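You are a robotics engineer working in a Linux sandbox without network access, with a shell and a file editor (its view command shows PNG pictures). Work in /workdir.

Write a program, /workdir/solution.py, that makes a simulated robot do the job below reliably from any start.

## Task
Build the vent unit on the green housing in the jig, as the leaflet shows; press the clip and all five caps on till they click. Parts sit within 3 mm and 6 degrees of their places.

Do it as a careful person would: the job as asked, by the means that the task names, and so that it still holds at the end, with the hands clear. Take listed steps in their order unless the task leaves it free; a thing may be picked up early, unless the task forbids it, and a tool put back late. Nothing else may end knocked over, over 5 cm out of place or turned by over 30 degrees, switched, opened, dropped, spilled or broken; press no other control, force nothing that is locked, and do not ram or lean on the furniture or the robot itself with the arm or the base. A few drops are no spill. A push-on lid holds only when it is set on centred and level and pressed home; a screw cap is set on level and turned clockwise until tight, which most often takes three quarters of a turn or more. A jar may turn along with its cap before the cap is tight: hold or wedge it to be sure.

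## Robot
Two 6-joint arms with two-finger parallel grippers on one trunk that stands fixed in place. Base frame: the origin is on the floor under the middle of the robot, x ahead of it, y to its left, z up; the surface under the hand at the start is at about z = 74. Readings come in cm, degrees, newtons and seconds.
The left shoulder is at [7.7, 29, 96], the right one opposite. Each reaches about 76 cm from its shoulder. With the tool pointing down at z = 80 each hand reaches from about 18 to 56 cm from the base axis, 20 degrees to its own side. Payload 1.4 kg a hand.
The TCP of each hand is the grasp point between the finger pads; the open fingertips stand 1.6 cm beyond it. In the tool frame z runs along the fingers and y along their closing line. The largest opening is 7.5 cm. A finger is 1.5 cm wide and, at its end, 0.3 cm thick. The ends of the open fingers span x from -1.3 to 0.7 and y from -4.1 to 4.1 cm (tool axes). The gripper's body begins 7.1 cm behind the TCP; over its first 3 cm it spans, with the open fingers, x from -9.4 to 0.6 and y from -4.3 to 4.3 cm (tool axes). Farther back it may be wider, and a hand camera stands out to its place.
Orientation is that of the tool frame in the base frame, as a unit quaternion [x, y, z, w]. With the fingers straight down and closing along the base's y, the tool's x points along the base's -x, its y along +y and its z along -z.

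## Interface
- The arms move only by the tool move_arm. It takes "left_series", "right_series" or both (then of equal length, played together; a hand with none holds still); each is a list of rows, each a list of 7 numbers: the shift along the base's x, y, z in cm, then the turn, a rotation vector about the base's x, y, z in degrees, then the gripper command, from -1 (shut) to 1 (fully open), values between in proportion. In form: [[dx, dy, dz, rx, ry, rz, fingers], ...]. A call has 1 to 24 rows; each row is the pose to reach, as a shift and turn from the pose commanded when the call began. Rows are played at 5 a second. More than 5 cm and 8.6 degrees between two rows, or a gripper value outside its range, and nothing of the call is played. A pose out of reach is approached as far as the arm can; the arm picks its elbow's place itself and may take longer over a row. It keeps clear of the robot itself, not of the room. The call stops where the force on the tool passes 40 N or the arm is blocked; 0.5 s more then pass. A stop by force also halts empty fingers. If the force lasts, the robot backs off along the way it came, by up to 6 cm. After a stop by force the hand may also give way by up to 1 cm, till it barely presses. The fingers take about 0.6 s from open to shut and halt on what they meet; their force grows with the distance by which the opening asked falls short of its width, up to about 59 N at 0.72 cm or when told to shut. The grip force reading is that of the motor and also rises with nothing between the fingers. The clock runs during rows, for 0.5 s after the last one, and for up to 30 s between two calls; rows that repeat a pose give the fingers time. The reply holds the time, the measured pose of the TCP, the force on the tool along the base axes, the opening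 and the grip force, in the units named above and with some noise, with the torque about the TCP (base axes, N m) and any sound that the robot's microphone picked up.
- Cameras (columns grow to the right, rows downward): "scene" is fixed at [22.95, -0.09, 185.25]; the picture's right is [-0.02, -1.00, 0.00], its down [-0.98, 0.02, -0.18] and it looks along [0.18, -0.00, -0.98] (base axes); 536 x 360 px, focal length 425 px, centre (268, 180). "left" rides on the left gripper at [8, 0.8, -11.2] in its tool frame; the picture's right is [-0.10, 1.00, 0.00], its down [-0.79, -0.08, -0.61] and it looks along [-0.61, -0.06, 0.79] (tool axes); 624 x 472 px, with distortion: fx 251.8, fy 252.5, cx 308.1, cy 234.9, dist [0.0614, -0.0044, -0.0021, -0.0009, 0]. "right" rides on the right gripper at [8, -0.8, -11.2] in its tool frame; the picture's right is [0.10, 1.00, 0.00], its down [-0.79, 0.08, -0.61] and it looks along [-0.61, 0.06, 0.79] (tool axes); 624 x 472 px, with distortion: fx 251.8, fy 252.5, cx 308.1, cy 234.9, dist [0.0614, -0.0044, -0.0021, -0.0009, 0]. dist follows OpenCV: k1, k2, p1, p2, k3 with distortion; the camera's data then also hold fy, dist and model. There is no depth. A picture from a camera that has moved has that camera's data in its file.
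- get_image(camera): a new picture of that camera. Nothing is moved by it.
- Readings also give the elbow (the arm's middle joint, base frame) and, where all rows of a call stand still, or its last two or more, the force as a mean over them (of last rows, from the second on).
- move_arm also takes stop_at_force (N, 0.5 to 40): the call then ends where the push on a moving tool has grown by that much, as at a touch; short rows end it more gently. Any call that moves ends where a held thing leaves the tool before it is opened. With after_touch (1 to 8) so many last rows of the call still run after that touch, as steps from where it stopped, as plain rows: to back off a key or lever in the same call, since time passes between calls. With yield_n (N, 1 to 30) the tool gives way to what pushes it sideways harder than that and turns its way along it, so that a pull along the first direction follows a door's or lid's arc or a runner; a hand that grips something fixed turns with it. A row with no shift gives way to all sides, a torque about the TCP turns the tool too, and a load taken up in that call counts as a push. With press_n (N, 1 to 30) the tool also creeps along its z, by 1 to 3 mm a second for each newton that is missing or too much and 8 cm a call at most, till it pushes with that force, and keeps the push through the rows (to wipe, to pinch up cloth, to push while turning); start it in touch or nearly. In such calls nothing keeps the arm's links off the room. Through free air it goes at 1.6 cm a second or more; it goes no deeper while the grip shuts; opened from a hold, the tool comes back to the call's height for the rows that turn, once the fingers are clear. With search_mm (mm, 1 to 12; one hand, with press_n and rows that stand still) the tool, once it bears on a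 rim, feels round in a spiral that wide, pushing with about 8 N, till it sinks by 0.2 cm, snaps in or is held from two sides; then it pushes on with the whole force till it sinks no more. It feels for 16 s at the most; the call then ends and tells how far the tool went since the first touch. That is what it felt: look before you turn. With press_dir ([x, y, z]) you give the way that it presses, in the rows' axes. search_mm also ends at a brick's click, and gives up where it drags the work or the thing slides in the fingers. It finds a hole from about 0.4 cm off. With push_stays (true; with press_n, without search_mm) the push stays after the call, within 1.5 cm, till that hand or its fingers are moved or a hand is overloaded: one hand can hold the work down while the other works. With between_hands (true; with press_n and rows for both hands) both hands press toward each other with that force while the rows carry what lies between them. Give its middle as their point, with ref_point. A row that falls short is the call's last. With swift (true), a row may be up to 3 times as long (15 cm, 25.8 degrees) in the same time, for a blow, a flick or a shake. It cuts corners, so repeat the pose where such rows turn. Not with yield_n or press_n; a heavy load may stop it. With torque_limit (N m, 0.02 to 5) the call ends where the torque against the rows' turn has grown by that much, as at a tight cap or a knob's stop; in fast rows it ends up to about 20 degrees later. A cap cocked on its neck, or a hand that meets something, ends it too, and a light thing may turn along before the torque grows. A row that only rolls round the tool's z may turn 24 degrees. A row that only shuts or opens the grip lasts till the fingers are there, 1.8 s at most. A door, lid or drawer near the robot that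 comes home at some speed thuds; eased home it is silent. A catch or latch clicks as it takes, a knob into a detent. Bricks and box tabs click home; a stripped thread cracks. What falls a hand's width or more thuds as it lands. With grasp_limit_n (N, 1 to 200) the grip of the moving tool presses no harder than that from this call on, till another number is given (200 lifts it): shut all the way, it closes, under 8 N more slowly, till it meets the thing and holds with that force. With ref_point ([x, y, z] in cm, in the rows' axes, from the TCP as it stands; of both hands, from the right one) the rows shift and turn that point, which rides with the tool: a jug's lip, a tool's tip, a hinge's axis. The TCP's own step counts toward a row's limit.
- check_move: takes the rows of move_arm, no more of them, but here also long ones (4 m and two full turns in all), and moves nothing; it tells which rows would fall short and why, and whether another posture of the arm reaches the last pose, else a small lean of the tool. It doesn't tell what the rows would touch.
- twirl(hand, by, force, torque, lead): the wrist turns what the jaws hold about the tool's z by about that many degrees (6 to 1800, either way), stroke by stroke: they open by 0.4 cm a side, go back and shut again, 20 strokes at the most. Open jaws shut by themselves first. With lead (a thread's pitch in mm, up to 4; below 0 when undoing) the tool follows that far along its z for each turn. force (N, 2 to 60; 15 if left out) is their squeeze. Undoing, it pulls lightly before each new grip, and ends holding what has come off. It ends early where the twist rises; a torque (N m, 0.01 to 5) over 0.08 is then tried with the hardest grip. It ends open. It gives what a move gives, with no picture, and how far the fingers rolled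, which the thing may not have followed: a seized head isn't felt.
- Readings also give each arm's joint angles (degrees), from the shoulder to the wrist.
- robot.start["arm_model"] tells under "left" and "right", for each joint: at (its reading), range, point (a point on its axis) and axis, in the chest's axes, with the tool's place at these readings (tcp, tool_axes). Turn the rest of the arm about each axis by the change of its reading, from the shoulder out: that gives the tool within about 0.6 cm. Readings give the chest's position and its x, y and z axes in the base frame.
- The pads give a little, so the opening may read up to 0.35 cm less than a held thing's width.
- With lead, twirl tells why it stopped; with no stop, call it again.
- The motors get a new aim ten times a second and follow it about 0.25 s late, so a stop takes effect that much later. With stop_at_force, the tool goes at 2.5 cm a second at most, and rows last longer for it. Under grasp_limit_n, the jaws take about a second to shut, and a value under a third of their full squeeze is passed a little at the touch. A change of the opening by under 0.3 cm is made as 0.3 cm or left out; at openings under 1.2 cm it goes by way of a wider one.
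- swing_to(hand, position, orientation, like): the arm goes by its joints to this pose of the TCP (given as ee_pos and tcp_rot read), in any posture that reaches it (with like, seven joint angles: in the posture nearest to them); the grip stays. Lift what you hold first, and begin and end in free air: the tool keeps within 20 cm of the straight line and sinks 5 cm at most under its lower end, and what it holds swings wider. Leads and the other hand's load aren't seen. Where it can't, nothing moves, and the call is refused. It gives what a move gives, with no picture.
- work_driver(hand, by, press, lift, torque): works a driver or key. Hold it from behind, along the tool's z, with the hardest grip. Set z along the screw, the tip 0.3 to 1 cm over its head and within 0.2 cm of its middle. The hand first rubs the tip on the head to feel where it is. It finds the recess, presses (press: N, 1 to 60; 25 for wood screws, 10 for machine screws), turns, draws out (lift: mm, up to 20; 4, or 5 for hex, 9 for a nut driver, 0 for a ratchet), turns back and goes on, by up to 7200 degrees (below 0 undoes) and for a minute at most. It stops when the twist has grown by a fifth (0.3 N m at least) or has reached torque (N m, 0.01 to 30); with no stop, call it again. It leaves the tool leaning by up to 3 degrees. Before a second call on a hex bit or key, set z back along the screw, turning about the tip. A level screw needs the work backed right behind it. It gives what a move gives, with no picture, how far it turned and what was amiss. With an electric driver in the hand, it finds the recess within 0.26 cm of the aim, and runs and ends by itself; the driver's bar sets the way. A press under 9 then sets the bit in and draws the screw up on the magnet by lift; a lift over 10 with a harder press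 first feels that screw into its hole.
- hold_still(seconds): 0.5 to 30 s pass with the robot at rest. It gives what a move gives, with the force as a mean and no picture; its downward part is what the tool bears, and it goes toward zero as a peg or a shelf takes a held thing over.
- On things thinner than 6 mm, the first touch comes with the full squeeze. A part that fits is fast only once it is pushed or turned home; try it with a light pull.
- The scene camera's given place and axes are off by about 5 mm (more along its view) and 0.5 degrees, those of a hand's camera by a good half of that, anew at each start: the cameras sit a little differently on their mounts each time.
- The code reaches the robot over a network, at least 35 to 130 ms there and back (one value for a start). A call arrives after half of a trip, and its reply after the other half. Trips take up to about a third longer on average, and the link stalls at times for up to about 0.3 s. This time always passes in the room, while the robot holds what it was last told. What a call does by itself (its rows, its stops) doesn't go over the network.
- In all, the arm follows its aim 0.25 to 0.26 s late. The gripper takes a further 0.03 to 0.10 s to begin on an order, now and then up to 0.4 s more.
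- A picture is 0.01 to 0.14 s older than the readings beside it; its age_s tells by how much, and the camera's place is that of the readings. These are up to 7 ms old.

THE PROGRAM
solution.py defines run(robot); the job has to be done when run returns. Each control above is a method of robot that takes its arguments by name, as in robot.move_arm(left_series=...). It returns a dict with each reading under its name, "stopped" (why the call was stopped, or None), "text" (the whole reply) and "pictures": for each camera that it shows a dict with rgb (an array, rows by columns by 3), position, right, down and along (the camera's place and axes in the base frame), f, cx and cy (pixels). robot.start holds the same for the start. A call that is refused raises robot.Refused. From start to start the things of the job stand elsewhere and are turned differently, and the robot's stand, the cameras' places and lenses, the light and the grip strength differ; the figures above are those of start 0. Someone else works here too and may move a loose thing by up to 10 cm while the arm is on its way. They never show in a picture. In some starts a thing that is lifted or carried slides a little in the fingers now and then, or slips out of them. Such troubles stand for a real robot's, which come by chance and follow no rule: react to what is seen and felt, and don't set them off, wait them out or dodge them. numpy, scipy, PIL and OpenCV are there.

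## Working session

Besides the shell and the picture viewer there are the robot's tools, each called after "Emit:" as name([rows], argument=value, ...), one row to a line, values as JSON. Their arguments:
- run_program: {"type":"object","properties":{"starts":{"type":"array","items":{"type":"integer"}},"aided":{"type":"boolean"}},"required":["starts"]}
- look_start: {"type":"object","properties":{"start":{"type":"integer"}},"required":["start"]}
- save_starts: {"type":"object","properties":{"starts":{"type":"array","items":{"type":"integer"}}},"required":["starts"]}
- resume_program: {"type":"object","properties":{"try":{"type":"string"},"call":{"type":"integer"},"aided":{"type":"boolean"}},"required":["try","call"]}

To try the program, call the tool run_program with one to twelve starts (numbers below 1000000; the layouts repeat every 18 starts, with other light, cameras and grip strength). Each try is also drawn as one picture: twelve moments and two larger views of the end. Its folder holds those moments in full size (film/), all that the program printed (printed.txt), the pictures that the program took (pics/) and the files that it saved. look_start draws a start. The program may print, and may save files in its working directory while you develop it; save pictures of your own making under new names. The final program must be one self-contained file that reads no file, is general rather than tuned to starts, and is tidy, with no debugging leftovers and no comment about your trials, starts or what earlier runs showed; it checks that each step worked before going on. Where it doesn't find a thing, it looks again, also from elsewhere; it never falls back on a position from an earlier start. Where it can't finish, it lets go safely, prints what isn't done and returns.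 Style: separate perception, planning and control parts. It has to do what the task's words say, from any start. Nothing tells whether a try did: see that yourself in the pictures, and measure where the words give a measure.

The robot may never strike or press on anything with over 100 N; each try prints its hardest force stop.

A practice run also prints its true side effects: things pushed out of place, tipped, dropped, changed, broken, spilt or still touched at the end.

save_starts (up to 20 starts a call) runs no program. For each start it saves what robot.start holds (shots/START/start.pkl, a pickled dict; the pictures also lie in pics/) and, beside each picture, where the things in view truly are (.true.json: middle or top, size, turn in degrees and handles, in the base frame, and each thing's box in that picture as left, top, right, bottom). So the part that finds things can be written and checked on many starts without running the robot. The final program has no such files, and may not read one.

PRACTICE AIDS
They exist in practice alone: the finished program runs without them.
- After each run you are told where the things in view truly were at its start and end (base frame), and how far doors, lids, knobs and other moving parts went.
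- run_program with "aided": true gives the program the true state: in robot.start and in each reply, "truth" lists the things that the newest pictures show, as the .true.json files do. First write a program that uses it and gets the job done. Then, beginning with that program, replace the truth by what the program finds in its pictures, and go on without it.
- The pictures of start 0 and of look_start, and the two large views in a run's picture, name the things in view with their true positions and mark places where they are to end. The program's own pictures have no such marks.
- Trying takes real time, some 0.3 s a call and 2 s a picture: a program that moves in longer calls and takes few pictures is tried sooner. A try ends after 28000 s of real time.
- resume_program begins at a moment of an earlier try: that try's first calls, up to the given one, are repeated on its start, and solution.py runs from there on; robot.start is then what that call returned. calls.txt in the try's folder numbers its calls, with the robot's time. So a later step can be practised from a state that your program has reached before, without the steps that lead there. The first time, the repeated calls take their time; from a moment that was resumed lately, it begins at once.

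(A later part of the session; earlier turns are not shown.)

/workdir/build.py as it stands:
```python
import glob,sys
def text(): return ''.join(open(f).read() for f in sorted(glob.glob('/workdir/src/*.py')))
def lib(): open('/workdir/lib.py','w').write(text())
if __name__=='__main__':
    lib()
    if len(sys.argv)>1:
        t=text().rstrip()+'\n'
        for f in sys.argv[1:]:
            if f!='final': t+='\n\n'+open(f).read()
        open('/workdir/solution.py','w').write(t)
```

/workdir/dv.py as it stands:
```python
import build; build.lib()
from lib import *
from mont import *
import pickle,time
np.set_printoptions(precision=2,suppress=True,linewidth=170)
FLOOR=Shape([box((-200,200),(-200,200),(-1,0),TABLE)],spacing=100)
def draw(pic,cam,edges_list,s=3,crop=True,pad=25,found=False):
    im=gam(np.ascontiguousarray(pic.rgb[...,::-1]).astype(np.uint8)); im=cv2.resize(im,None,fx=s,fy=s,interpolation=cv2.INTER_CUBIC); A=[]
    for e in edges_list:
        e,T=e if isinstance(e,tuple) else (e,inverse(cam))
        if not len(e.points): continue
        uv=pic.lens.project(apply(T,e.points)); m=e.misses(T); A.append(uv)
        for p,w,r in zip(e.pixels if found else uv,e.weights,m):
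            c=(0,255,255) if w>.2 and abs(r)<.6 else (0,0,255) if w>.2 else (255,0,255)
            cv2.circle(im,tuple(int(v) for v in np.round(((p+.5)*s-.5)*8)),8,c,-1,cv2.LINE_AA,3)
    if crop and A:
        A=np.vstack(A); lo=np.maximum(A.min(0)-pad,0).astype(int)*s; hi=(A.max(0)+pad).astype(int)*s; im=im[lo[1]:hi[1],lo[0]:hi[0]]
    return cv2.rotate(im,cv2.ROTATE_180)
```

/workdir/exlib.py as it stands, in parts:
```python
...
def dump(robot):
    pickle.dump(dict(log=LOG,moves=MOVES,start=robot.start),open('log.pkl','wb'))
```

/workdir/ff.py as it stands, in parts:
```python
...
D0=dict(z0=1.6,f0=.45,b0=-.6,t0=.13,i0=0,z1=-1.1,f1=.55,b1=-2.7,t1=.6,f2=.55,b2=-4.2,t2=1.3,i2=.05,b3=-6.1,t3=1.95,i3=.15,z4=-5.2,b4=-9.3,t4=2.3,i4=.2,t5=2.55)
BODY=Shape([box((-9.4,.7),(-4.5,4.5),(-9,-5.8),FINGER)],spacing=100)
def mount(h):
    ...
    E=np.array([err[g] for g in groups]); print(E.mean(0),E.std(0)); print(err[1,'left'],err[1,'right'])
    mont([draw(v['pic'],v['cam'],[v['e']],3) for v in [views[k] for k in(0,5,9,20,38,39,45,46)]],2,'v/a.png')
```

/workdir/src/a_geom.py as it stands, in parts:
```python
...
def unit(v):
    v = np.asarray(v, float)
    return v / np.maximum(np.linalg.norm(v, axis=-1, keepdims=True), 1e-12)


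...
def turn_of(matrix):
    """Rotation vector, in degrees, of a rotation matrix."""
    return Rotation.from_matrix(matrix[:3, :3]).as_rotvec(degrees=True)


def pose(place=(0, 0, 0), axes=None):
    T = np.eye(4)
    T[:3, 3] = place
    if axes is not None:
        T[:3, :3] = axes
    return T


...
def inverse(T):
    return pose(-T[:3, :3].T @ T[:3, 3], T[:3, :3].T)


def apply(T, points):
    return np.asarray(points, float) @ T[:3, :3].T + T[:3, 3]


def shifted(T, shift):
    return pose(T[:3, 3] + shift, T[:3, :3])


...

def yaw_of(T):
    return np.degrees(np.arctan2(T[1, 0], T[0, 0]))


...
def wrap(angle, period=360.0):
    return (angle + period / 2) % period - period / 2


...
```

View /workdir/v/a.png

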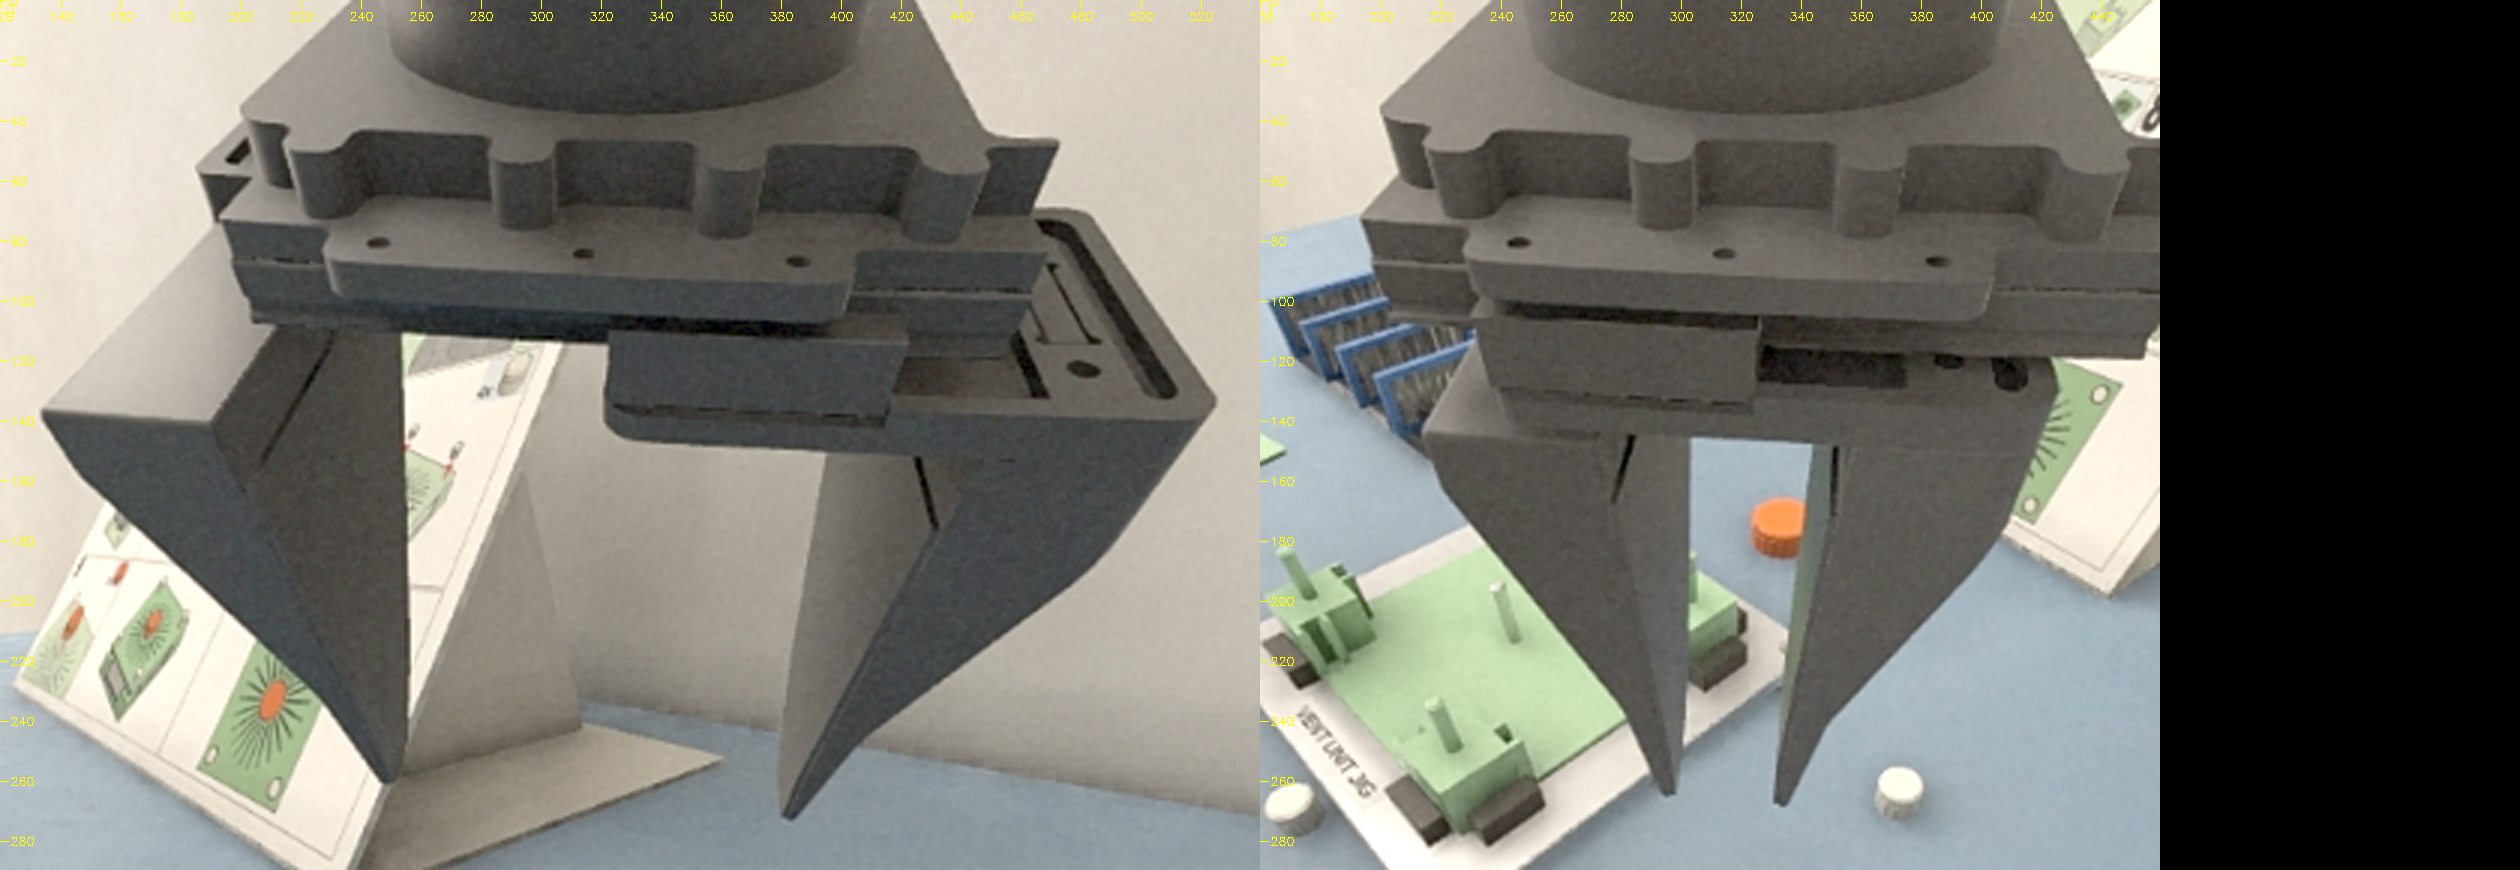

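```bash
cd /workdir && sed -i 's/FINGER)\],spacing=100)/FINGER)],spacing=2)/' ff.py && sed -i "s#2,'v/a.png')#3,'v/a.png',.6)#" ff.py && time python3 ff.py
```

```text
0 mad 2.953016109393706
1 mad 1.1060514898843468
2 mad 0.8605683002800445
3 mad 0.30375165238048407
4 mad 0.433783819476985
5 mad 0.2473434010666002
6 mad 0.28123344600863004
7 mad 0.19243663911041112
{'z0': 1.6, 'f0': 0.54, 'b0': -0.67, 't0': 0.28, 'i0': -0.02, 'z1': -0.87, 'f1': 0.46, 'b1': -2.63, 't1': 0.76, 'f2': 0.52, 'b2': -4.78, 't2': 1.49, 'i2': 0.23, 'b3': -6.1, 't3': 2.13, 'i3': 0.19, 'z4': -5.15, 'b4': -9.3, 't4': 2.45, 'i4': 0.2, 't5': 2.55}
[-0.02 -0.01  0.   -0.   -0.01 -0.01] [0.15 0.16 0.28 0.09 0.07 0.13]
[ 0.13  0.06 -0.09  0.12  0.17  0.21] [-0.01 -0.07  0.09  0.3   0.06 -0.1 ]
real	0m29.683s
user	0m36.654s
sys	0m0.794s
```

View /workdir/v/a.png

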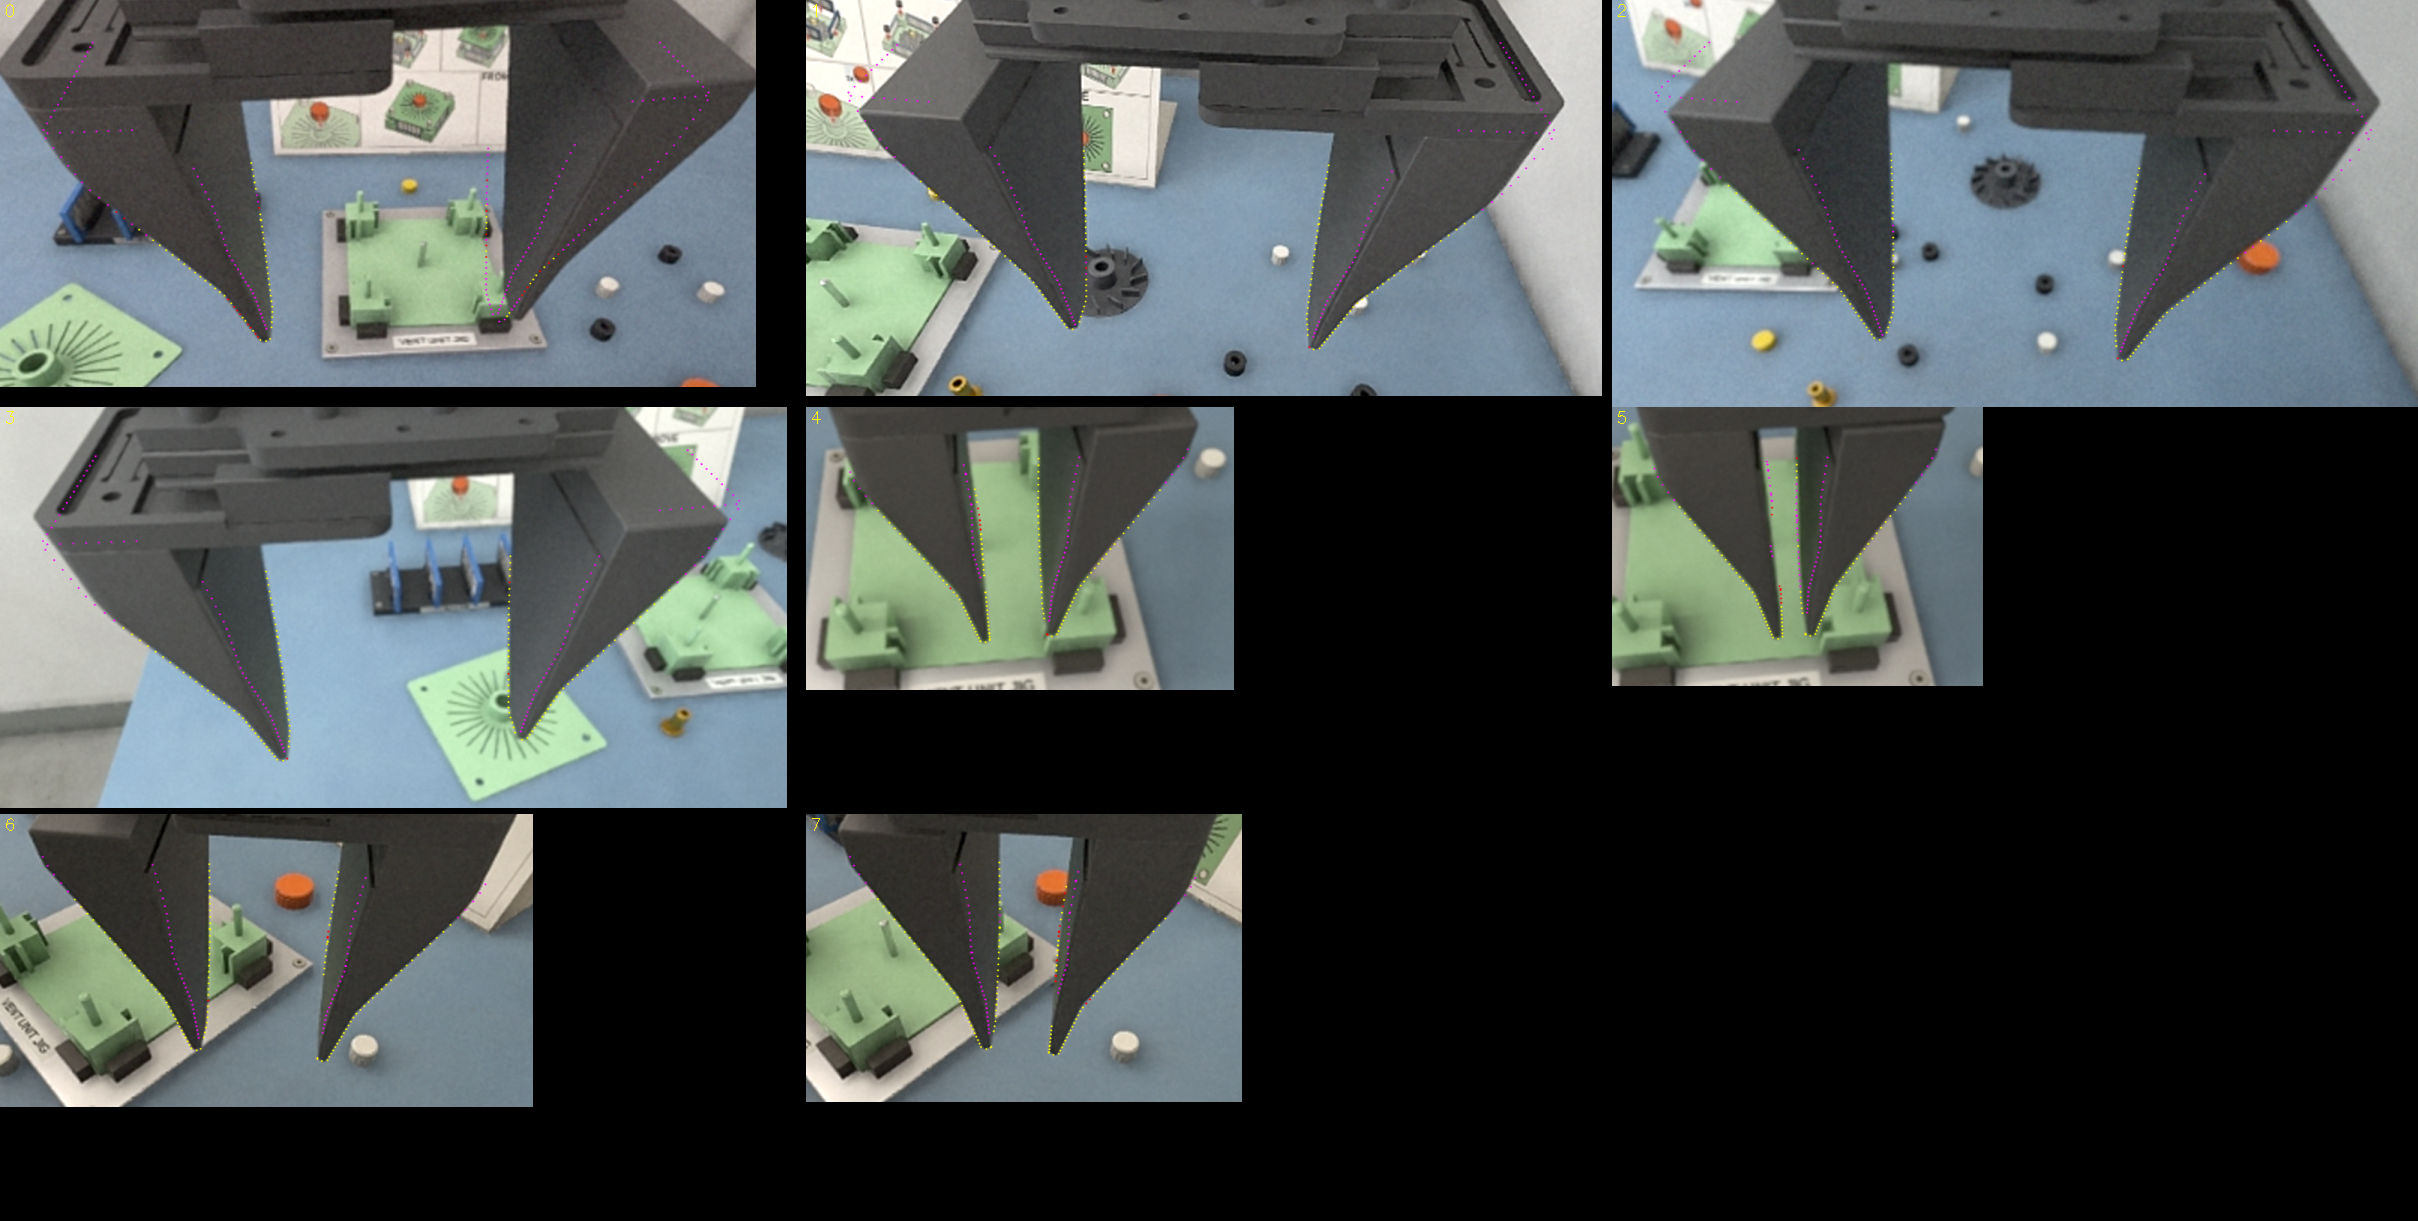

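```bash
cd /workdir && cat em3.py; python3 em3.py 2>&1 | tail -40; python3 -c "
import pickle
s=pickle.load(open('shots/3/start.pkl','rb'))
print({k:v for k,v in s.items() if k not in('pictures','text')})
print({k:v for k,v in s['pictures']['left'].items() if k!='rgb'})
"
```

```text
from em import *
for run,h,K,rows in data():
    if run[-1]=='0' and h=='left': rows=[r for k,r in enumerate(rows) if k not in(11,21)]
    M=np.mean([inverse(r['T'])@r['G'] for r in rows],0); M=pose(M[:3,3],Rotation.from_matrix(M[:3,:3]).as_matrix())
    for r in rows:
        T=r['G']@inverse(M); r['q'],_=K.ik(T[:3,3],T[:3,:3],r['q']); p,R,J,P=K.fk(r['q'],True); r['fk']=pose(p,R); A=J[3:].T
        ms=[(1.0,(P[1]+P[3])/2*0+ (P[2]+P[3])/2,2),(0.7,P[4],3),(0.9,T[:3,3]+T[:3,:3]@[-3.5,0,-11],5),(1.2,(P[1]+P[2])/2,1)]
        r['tau']=np.array([sum(m*np.cross(c-P[i],[0,0,-.098])@A[i] for m,c,last in ms if i<=last) for i in range(6)])
    print(run,h)
    for name,sp in dict(off=[5]*6+[.25]*3+[.25]*3+[1e-4]*3+[1e-4]*12,base=[5]*6+[.25]*3+[.25]*3+[2]*3+[1e-4]*12,sag=[5]*6+[.25]*3+[.25]*3+[2]*3+[1]*6+[1e-4]*6,play=[5]*6+[.25]*3+[.25]*3+[2]*3+[1]*6+[1]*6).items():
        def res(x):
            out=[]
            for r in rows:
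                p,R=K.fk(r['q']+x[:6]+x[15:21]*r['tau']+x[21:27]*np.tanh(r['tau']/.05)); T=pose(p,R)@inverse(r['fk'])@r['G']; T=shifted(nudged(T,x[6:12]),x[12:15])
                out.append(np.r_[r['C'][:3,3]-T[:3,3],turn_of(r['C'][:3,:3]@T[:3,:3].T)])
            return np.array(out)
        s=least_squares(lambda x:np.r_[(res(x*sp)*[1,1,1,.4,.4,.4]).ravel()/.04,x],np.zeros(27)); x=s.x*sp
        print(' ',name,'off',x[:6],'mount',x[6:12],'base',x[12:15],'res',res(x).std(0))
        if name in('sag','play'): print('       sag',x[15:21],'play',x[21:])
004_start1 left
  off off [-0.63  0.41 -0.41  0.82 -0.58 -0.75] mount [ 0.08  0.12 -0.29  0.2   0.2   0.14] base [ 0.  0. -0.] res [0.1  0.15 0.08 0.13 0.13 0.1 ]
  base off [-0.17 -0.28  0.74  0.42 -0.61 -0.32] mount [ 0.09  0.21 -0.41  0.18  0.3   0.2 ] base [ 0.49  0.15 -0.09] res [0.06 0.07 0.04 0.12 0.13 0.1 ]
  sag off [-0.24 -1.17  0.12  1.16 -0.63 -0.39] mount [ 0.09  0.17 -0.37  0.15  0.31  0.21] base [ 0.54  0.09 -0.52] res [0.05 0.06 0.04 0.1  0.1  0.11]
       sag [ 0.    0.06  0.    0.56  0.47 -0.02] play [ 0.  0. -0.  0. -0.  0.]
  play off [-0.23 -1.13  0.02  0.94 -0.63 -0.38] mount [ 0.09  0.17 -0.37  0.15  0.32  0.22] base [ 0.54  0.09 -0.54] res [0.05 0.06 0.03 0.1  0.09 0.11]
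       sag [-0.    0.06  0.01  0.49  0.97 -0.02] play [-0.   -0.05  0.    0.32 -0.07 -0.33]
004_start1 right
  off off [-0.83 -0.1   0.61  1.16 -0.3   3.59] mount [ 0.01 -0.14 -0.12  0.59  0.25  0.21] base [ 0. -0.  0.] res [0.05 0.1  0.06 0.06 0.09 0.14]
  base off [-0.06  0.01  0.55  1.06 -0.33  4.3 ] mount [ 0.03 -0.06 -0.11  0.63 -0.02 -0.01] base [ 0.51 -0.52 -0.  ] res [0.05 0.06 0.06 0.06 0.07 0.14]
  sag off [-0.03 -0.96  0.52  1.24 -0.34  4.31] mount [ 0.05 -0.1  -0.07  0.5  -0.02 -0.02] base [ 0.61 -0.45 -0.2 ] res [0.04 0.06 0.05 0.07 0.06 0.14]
       sag [-0.    0.05  0.02  0.25  1.09 -0.02] play [-0.  0. -0. -0.  0. -0.]
  play off [-0.04 -0.9   0.46  1.22 -0.33  4.3 ] mount [ 0.05 -0.1  -0.05  0.41 -0.02 -0.01] base [ 0.61 -0.44 -0.19] res [0.04 0.06 0.06 0.06 0.06 0.14]
       sag [-0.    0.05  0.02  0.31 -0.02 -0.02] play [-0.   -0.04  0.02  0.05  0.19 -0.38]
004_start0 left
  off off [ 1.18 -4.61  7.65 -8.66  0.53  2.32] mount [-0.08 -0.24  0.15 -0.31  0.56  0.45] base [-0.  0. -0.] res [0.3  0.26 0.33 0.29 0.19 0.15]
  base off [-0.4   0.31 -0.83 -5.46  0.63  0.81] mount [ 0.41 -0.36  0.71 -0.16 -0.03 -0.14] base [-2.99 -0.2   0.17] res [0.08 0.08 0.1  0.18 0.09 0.13]
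  sag off [-0.45 -0.72 -1.31 -5.33  0.66  0.77] mount [ 0.4  -0.45  0.77 -0.29 -0.04 -0.14] base [-2.89 -0.31  0.03] res [0.07 0.08 0.1  0.15 0.08 0.13]
       sag [-0.    0.06  0.1   0.38  1.06 -0.18] play [-0. -0. -0. -0.  0. -0.]
  play off [-0.46 -0.7  -1.43 -5.1   0.66  0.76] mount [ 0.4  -0.45  0.78 -0.3  -0.04 -0.14] base [-2.89 -0.32  0.03] res [0.07 0.07 0.1  0.14 0.09 0.12]
       sag [-0.    0.06  0.13  0.35 -0.41 -0.12] play [-0.   -0.03 -0.06 -0.2   0.22 -2.34]
004_start0 right
  off off [-0.54  1.12 -0.74  0.99 -0.63 -4.79] mount [ 0.04  0.42 -0.2  -0.06  0.36  0.25] base [0. 0. 0.] res [0.11 0.18 0.07 0.14 0.1  0.16]
  base off [ 0.1   0.01  0.86  0.66 -0.65 -4.22] mount [ 0.1   0.11 -0.11 -0.12  0.1   0.04] base [ 0.73 -0.17  0.14] res [0.09 0.14 0.1  0.1  0.07 0.16]
  sag off [ 0.2  -2.85  1.18  1.24 -0.55 -4.12] mount [ 0.15  0.16 -0.08 -0.36  0.13  0.05] base [ 1.06 -0.08 -0.67] res [0.06 0.13 0.08 0.07 0.12 0.16]
       sag [ 0.    0.15 -0.05  0.71  1.33  0.01] play [ 0.  0.  0.  0.  0. -0.]
  play off [ 0.2  -2.75  1.12  1.2  -0.54 -4.12] mount [ 0.15  0.15 -0.08 -0.36  0.14  0.05] base [ 1.06 -0.08 -0.67] res [0.06 0.13 0.08 0.07 0.13 0.16]
       sag [-0.    0.15 -0.05  0.72  1.08  0.01] play [-0.   -0.11  0.04  0.05  0.03  0.18]
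{'stopped': None, 't': 0.0, 'left_ee_pos': [28.88, 41.81, 96.59], 'left_tcp_rot': [0.0, 1.0, 0.005, -0.003], 'left_contact_force': [0.3, -0.1, -0.1], 'left_moment': [0.04, 0.0, 0.0], 'left_gripper_width': 7.49, 'left_gripper_force': 0.0, 'left_joint angles': [-23.1, 5.6, 0.0, 102.0, 72.5, 90.7, -23.0], 'left_elbow': [10.19, 31.81, 122.29], 'right_ee_pos': [33.59, -20.65, 96.74], 'right_tcp_rot': [0.0, 1.0, 0.002, 0.0], 'right_contact_force': [-0.1, -0.4, 0.1], 'right_moment': [-0.01, 0.01, 0.01], 'right_gripper_width': 7.49, 'right_gripper_force': 0.0, 'right_joint angles': [16.2, 13.4, 0.0, 92.4, 74.1, 89.8, 16.2], 'right_elbow': [13.8, -27.69, 121.68], 'chest position': [-0.0, 0.0, 96.0], 'chest axes': [[1.0, -0.0004, 0.0], [0.0004, 1.0, 0.0], [0.0, 0.0, 1.0]], 'arm_model': {'left': {'at': [-23.06, 5.56, 0.0, 102.0, 72.45, 90.65, -23.02], 'range': [[-148.0, 173.0], [-88.0, 118.0], [0.0, 0.0], [2.0, 175.0], [-88.0, 88.0], [2.0, 178.0], [-118.0, 118.0]], 'point': [[6.0, 30.0, -4.09], [7.84, 30.78, 0.0], [7.84, 30.78, 0.0], [10.19, 31.78, 26.28], [33.35, 41.64, 24.6], [36.98, 43.19, 17.2], [33.33, 41.68, 13.67]], 'axis': [[0.0, 0.0, -1.0], [-0.3918, 0.9201, 0.0], [0.0, 0.0, 0.0], [-0.3918, 0.9201, 0.0], [-0.3918, 0.9201, 0.0], [0.9201, 0.3918, -0.0003], [0.0047, -0.0103, 0.9999]], 'slides': [False, False, False, False, False, False, False], 'tcp': [28.87, 41.81, 0.59], 'tool_axes': [[-1.0, -0.0007, 0.0047], [-0.0007, 0.9999, 0.0103], [-0.0047, 0.0103, -0.9999]]}, 'right': {'at': [16.22, 13.39, 0.0, 92.43, 74.11, 89.77, 16.21], 'range': [[-148.0, 173.0], [-88.0, 118.0], [0.0, 0.0], [2.0, 175.0], [-88.0, 88.0], [2.0, 178.0], [-118.0, 118.0]], 'point': [[6.0, -30.0, -4.09], [7.92, -29.44, 0.0], [7.92, -29.44, 0.0], [13.79, -27.73, 25.68], [37.99, -20.69, 24.78], [41.8, -19.58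, 17.38], [38.0, -20.67, 13.85]], 'axis': [[0.0, 0.0, 1.0], [-0.2794, 0.9602, 0.0], [0.0, 0.0, 0.0], [-0.2794, 0.9602, 0.0], [-0.2794, 0.9602, 0.0], [-0.9602, -0.2794, -0.0013], [0.0001, 0.0042, -1.0]], 'slides': [False, False, False, False, False, False, False], 'tcp': [33.61, -20.62, 0.75], 'tool_axes': [[-1.0, -0.0003, -0.0001], [-0.0003, 1.0, 0.0042], [0.0001, 0.0042, -1.0]]}}}
{'position': array([ 20.95,  42.49, 107.88]), 'right': array([0.0965, 0.9953, 0.0103]), 'down': array([ 0.791 , -0.083 ,  0.6061]), 'along': array([ 0.6042, -0.0503, -0.7953]), 'f': 251.8, 'cx': 308.1, 'cy': 234.9, 'fy': 252.5, 'dist': array([ 0.0614, -0.0044, -0.0021, -0.0009,  0.    ]), 'model': 'radial', 'age_s': 0.03}
```

```bash
cd /workdir && cat > src/d_kinematics.py <<'E'
# ======================================================================================
# Planning: the arms' kinematics and their calibration
# ======================================================================================


class Chain:
    """An arm's joints as the robot describes them.  Works on rows of joint angles."""

    def __init__(self, start, side):
        model = start["arm_model"][side]
        ranges = np.array(model["range"], float)
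        self.used = np.flatnonzero(ranges[:, 1] > ranges[:, 0])
        self.limits, self.home = ranges[self.used].T, np.array(model["at"])[self.used]
        chest = pose(start["chest position"], np.array(start["chest axes"]).T)
        self.points = apply(chest, np.array(model["point"])[self.used])
        self.axes = unit(np.array(model["axis"])[self.used] @ chest[:3, :3].T)
        self.end = chest @ pose(model["tcp"], Rotation.from_matrix(np.array(model["tool_axes"]).T).as_matrix())
        self.cross = np.cross(np.eye(3), self.axes[:, None])
        upper, fore = np.diff(self.points[1:4], axis=0)
        self.straight = self.home[2] - np.degrees(np.arctan2(np.cross(upper, fore) @ self.axes[2], upper @ fore))

    def links(self, joints):
        """The tool's poses, and the points and axes of the joints."""
        angles = np.radians(np.atleast_2d(joints) - self.home)[..., None, None]
        turns = np.eye(3) + np.sin(angles) * self.cross + (1 - np.cos(angles)) * (self.cross @ self.cross)
        steps = np.tile(np.eye(4), turns.shape[:2] + (1, 1))
        steps[..., :3, :3], steps[..., :3, 3] = turns, self.points - (turns @ self.points[..., None])[..., 0]
        for k in range(1, 6):
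            steps[:, k] = steps[:, k - 1] @ steps[:, k]
        points = (steps[..., :3, :3] @ self.points[..., None])[..., 0] + steps[..., :3, 3]
        return steps[:, 5] @ self.end, points, (steps[..., :3, :3] @ self.axes[..., None])[..., 0]

    def forward(self, joints):
        return self.links(joints)[0].reshape(np.shape(joints)[:-1] + (4, 4))

    def solve(self, tools, seed=None, margin=0.0):
        """Joint angles that come nearest to these poses, and by how far they miss them."""
        goals = np.reshape(tools, (-1, 4, 4))
        joints = np.tile(self.home if seed is None else seed, (len(goals), 1))
        if seed is None:
            wrist, aim = self.points[4] - self.points[0], apply(goals @ inverse(self.end), self.points[4]) - self.points[0]
            joints[:, 0] += self.axes[0, 2] * wrap(heading_of(aim) - heading_of(wrist))
        low, high = self.limits + [[margin], [-margin]]
        low[2] = max(low[2], self.straight + 2 * margin)
        misses, busy = np.zeros(len(goals)), np.arange(len(goals))
        for _ in range(30):
            now, points, axes = self.links(joints[busy])
            twist = Rotation.from_matrix(goals[busy, :3, :3] @ now[:, :3, :3].transpose(0, 2, 1)).as_rotvec()
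            error = np.hstack([goals[busy, :3, 3] - now[:, :3, 3], 20 * twist])
            misses[busy] = np.linalg.norm(error, axis=1)
            J = np.concatenate([np.cross(axes, now[:, None, :3, 3] - points), 20 * axes], 2)
            damping = (0.01 + 0.3 * np.minimum(misses[busy], 10))[:, None, None] * np.eye(6)
            step = np.degrees(np.linalg.solve(J @ J.transpose(0, 2, 1) + damping, J @ error[..., None]))[..., 0]
            step *= 20 / np.maximum(np.abs(step).max(1, keepdims=True), 20)
            moved = np.clip(joints[busy] + step, low, high)
            going = np.abs(moved - joints[busy]).max(1) > 2e-3
            joints[busy], busy = moved, busy[going]
            if not len(busy):
                break
        return joints.reshape(np.shape(tools)[:-2] + (6,)), misses.reshape(np.shape(tools)[:-2])

    def slack(self, joints):
        """How many degrees these joint angles keep from their limits and from a straight elbow."""
        room = np.minimum(joints - self.limits[0], self.limits[1] - joints).min(-1)
        return np.minimum(room, (joints[..., 2] - self.straight) / 2)


E
python3 - <<'E'
s=open('/workdir/src/a_geom.py').read()
s=s.replace('''def apply(T, points):
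    return np.asarray(points, float) @ T[:3, :3].T + T[:3, 3]
''','''def apply(T, points):
    """Many points moved by one pose, or one point moved by many poses."""
    return np.asarray(points, float) @ np.swapaxes(T[..., :3, :3], -1, -2) + T[..., :3, 3]
''')
s=s.replace('''def yaw_of(T):
    return np.degrees(np.arctan2(T[1, 0], T[0, 0]))
''','''def heading_of(vector):
    return np.degrees(np.arctan2(vector[..., 1], vector[..., 0]))


def yaw_of(T):
    return heading_of(T[:3, 0])
''')
open('/workdir/src/a_geom.py','w').write(s)
E
cat > x_fric.py <<'E'
import pickle
def ori(yaw,lean): return Rotation.from_euler('ZY',[yaw,-lean],degrees=True).as_matrix()@np.diag([-1.,1,-1])
def run(robot):
    out=[]
    for h,P,yaw,lean in(('left',[50,15,92],-20,25),('right',[50,-12,92],30,25)):
        ch=Chain(robot.start,h)
        rd=lambda r:pose(r[h+'_ee_pos'],Rotation.from_quat(r[h+'_tcp_rot']).as_matrix())
        st=dict(cmd=rd(robot.start))
        def play(Ts,tag,**kw):
            c=st['cmd']; rows=[[*map(float,T[:3,3]-c[:3,3]),*map(float,turn_of(T[:3,:3]@c[:3,:3].T)),1.] for T in Ts]
            r=robot.move_arm(**{h+'_series':rows},**kw); st['cmd']=Ts[-1]
            out.append((h,tag,ch.solve(Ts[-1])[0],ch.solve(rd(r))[0],r)); return r
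        def goq(q0,q1,tag,n=None):
            n=n or int(np.ceil(np.abs(q1-q0).max()/3)); return play(list(ch.forward(np.linspace(q0,q1,n+1)[1:])),tag)
        def wait(t):
            r=robot.hold_still(seconds=t); out.append((h,'wait%g'%t,ch.solve(st['cmd'])[0],ch.solve(rd(r))[0],r))
        q0=ch.solve(st['cmd'])[0]; q,m=ch.solve(pose(P,ori(yaw,lean))); print(q,m,ch.straight)
        goq(q0,q-2,'go'); goq(q-2,q,'up2',2); wait(.5); wait(1); wait(3)
        for s,n in((.1,8),(-.1,14),(.25,6),(-.25,6)):
            for k in range(n): goq(q,q+s,'step%g'%s,1); q=q+s
        wait(1); wait(3)
        for s in(1,-1,1.5,-1.5): goq(q,q+s,'jump%g'%s,1); q=q+s; wait(.5)
        for s in(1.5,-1.5): goq(q,q+s,'ramp%g'%s,6); q=q+s; wait(.5)
        if h=='left':
            for e in(34,28,24,20,17,15):
                q1=q.copy(); q1[1]+=(q[2]-e)*.55; q1[2]=e; q1[3]+=(q[2]-e)*.45
                c=st['cmd']; T=ch.forward(q1); rows=[[*map(float,T[:3,3]-c[:3,3]),*map(float,turn_of(T[:3,:3]@c[:3,:3].T)),1.]]
                print(e,T[:3,3],robot.check_move(left_series=rows)['text'][:300])
                r=goq(q,q1,'elbow%g'%e); q=q1; print(r['left_joint angles'],r['stopped'],r['text'][:120])
            r=play([shifted(st['cmd'],[2,0,0])],'beyond'); print(r['text'],[k for k in r])
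            st['cmd']=rd(r); q=ch.solve(st['cmd'])[0]
            goq(q,q0+[0,0,0,0,0,0],'back',24)
    pickle.dump(out,open('log.pkl','wb'))
E
python3 build.py x_fric.py; python3 -c "
from dv import *
s=pickle.load(open('shots/3/start.pkl','rb'))
from kin import ori
for h in('left','right'):
    ch=Chain(s,h); print(ch.straight,ch.forward(ch.home))
    T=np.array([pose([50,15,80],ori(y,l)) for y in range(-90,91,10) for l in range(0,45,3)])
    t=time.time(); q,m=ch.solve(T,margin=3); print(time.time()-t,(m<.05).mean(),np.sort(m)[::20]); t=time.time(); print(ch.solve(T[150]),time.time()-t)
"
```

```text
13.7322578851672 [[-1.   -0.   -0.   28.89]
 [-0.    1.    0.01 41.8 ]
 [ 0.    0.01 -1.   96.59]
 [ 0.    0.    0.    1.  ]]
0.01708221435546875 0.9789473684210527 [0.   0.   0.   0.   0.   0.   0.   0.   0.   0.   0.   0.   0.   0.   0.76]
(array([16.39, 62.76, 50.24, 67.  , 90.  , 26.42]), array(0.)) 0.0016715526580810547
13.77674699129524 [[ -1.     0.     0.    33.6 ]
 [  0.     1.     0.   -20.63]
 [ -0.     0.    -1.    96.75]
 [  0.     0.     0.     1.  ]]
0.04312920570373535 0.06315789473684211 [ 0.    3.04 11.17 19.07 23.91 25.47 26.17 26.56 27.16 27.65 28.56 29.47 30.63 31.74 33.7 ]
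(array([43.36, 82.04, 13.78, 65.28, 90.05, 35.29]), array(8.58)) 0.0032563209533691406
```

Emit:
run_program(starts=[0], aided=true)

```text
start 0: the program ran to its end; ended at 122 s after 120 calls; force stops 0; side effects: none; picture: runs/006_start0/film.png
truly, at the start (base frame, cm): brass bush middle [35.5, 9.0, 75.2], turned 87.0 degrees; fan wheel middle [65.0, -15.2, 75.1], turned 89.0 degrees; pleated filter middle [60.8, 38.0, 76.9], turned 0.0 degrees; rubber damper middle [52.8, -20.4, 74.6], turned -59.0 degrees; pleated filter middle [60.8, 33.5, 76.9], turned 0.0 degrees; rubber damper middle [43.9, -9.7, 74.6], turned -68.0 degrees; pleated filter middle [60.8, 29.0, 76.9], turned 0.0 degrees; rubber damper middle [38.4, -28.3, 74.6], turned -94.0 degrees; pleated filter middle [60.8, 24.5, 76.9], turned 0.0 degrees; rubber damper middle [33.5, -29.6, 74.6], turned 98.0 degrees; slotted vent cover middle [42.5, 35.9, 75.0], turned -126.0 degrees; spindle clip middle [65.6, 4.6, 74.5], turned 120.0 degrees; corner cap middle [36.4, 3.7, 74.7], turned 148.0 degrees; corner cap middle [48.3, -46.4, 74.7], turned 6.0 degrees; corner cap middle [47.6, -21.4, 74.7], turned -20.0 degrees; corner cap middle [48.6, -12.1, 74.7], turned 91.0 degrees
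truly, at the end (base frame, cm): brass bush middle [35.5, 9.0, 75.2], turned 87.0 degrees; fan wheel middle [65.0, -15.2, 75.1], turned 89.0 degrees; pleated filter middle [60.8, 38.0, 76.9], turned 0.0 degrees; rubber damper middle [52.8, -20.4, 74.6], turned -59.0 degrees; pleated filter middle [60.8, 33.5, 76.9], turned 0.0 degrees; rubber damper middle [43.9, -9.7, 74.6], turned -68.0 degrees; pleated filter middle [60.8, 29.0, 76.9], turned 0.0 degrees; rubber damper middle [38.4, -28.3, 74.6], turned -94.0 degrees; pleated filter middle [60.8, 24.5, 76.9], turned 0.0 degrees; rubber damper middle [33.5, -29.6, 74.6], turned 98.0 degrees; slotted vent cover middle [42.5, 35.9, 75.0], turned -126.0 degrees; spindle clip middle [65.6, 4.6, 74.5], turned 120.0 degrees; corner cap middle [36.4, 3.7, 74.7], turned 148.0 degrees; corner cap middle [48.3, -46.4, 74.7], turned 6.0 degrees; corner cap middle [47.6, -21.4, 74.7], turned -20.0 degrees; corner cap middle [48.6, -12.1, 74.7], turned 91.0 degrees
59, -0.042, 0.221]
left_contact_force: [2.6, -0.6, 0
24 [58.88343491 12.46638539 93.88008888] every row is in reach
[18.1, 61.3, 0.0, 24.2, 70.1, 88.8, -1.7] None t: 59.8
left_ee_pos: [58.24, 12.7, 92.93]
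left_tcp_rot: [0.17, 0.962, -0.04, 0.208]
left_contact_force: [-0.1, 0.1, -0.4
20 [59.08223967 12.40123902 93.73248818] every row is in reach
[18.2, 62.7, 0.0, 21.6, 70.1, 88.9, -1.7] None t: 60.8
left_ee_pos: [58.8, 12.46, 92.89]
left_tcp_rot: [0.17, 0.96, -0.041, 0.217]
left_contact_force: [3.5, -1.5, 0.8]
17 [59.19530132 12.36418982 93.60418603] every row is in reach
[18.1, 64.0, 0.0, 20.1, 70.6, 88.9, -1.7] None t: 61.8
left_ee_pos: [58.94, 12.43, 92.47]
left_tcp_rot: [0.17, 0.961, -0.041, 0.215]
left_contact_force: [1.2, 0.5, -0.
15 [59.25342699 12.34514261 93.51041175] every row is in reach
[18.2, 64.9, 0.0, 18.7, 71.3, 88.9, -1.7] None t: 62.6
left_ee_pos: [58.96, 12.4, 92.29]
left_tcp_rot: [0.17, 0.961, -0.04, 0.213]
left_contact_force: [1.6, -1.1, 0.0]
t: 63.4
left_ee_pos: [59.08, 12.4, 93.09]
left_tcp_rot: [0.17, 0.959, -0.042, 0.223]
left_contact_force: [0.0, -0.3, -0.2]
left_moment: [-0.01, 0.04, -0.01]
left_gripper_width: 7.49
left_gripper_force: 0.0
left_joint angles: [18.1, 63.1, 0.0, 20.6, 70.1, 88.9, -1.7]
left_elbow: [30.31, 22.01, 107.89]
left hand out of reach, approached as far as the arm can: row 1 (row 1: the arm can't take that pose from this posture; short by 2.0 cm and 0.0 degrees)
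right_ee_pos: [34.7, -19.0, 96.7]
right_tcp_rot: [0.001, 1.0, -0.001, 0.002]
right_contact_force: [-0.2, 0.6, 0.1]
right_moment: [0.05, -0.03, 0.02]
right_gripper_width: 7.49
right_gripper_force: 0.0
right_joint angles: [18.5, 16.7, 0.0, 88.2, 74.9, 90.2, 18.6]
right_elbow: [15.12, -27.0, 121.29]
left joints allow a turn about the tool's z of: [120.0, -120.0]
chest position: [-0.01, 0.0, 96.01]
chest axes: [[1.0, 0.0, 0.0], [0.0, 1.0, 0.0], [0.0, 0.0, 1.0]] ['stopped', 'text', 't', 'left_ee_pos', 'left_tcp_rot', 'left_contact_force', 'left_moment', 'left_gripper_width', 'left_gripper_force', 'left_joint angles', 'left_elbow', 'left hand out of reach, approached as far as the arm can', 'right_ee_pos', 'right_tcp_rot', 'right_contact_force', 'right_moment', 'right_gripper_width', 'right_gripper_force', 'right_joint angles', 'right_elbow', "left joints allow a turn about the tool's z of", 'chest position', 'chest axes', 'truth', 'pictures']
[21.7309238  32.93256828 76.55988068 45.74547448 86.50550395 -7.52330933] 1.2346761011034197e-07 13.768102579485785
```

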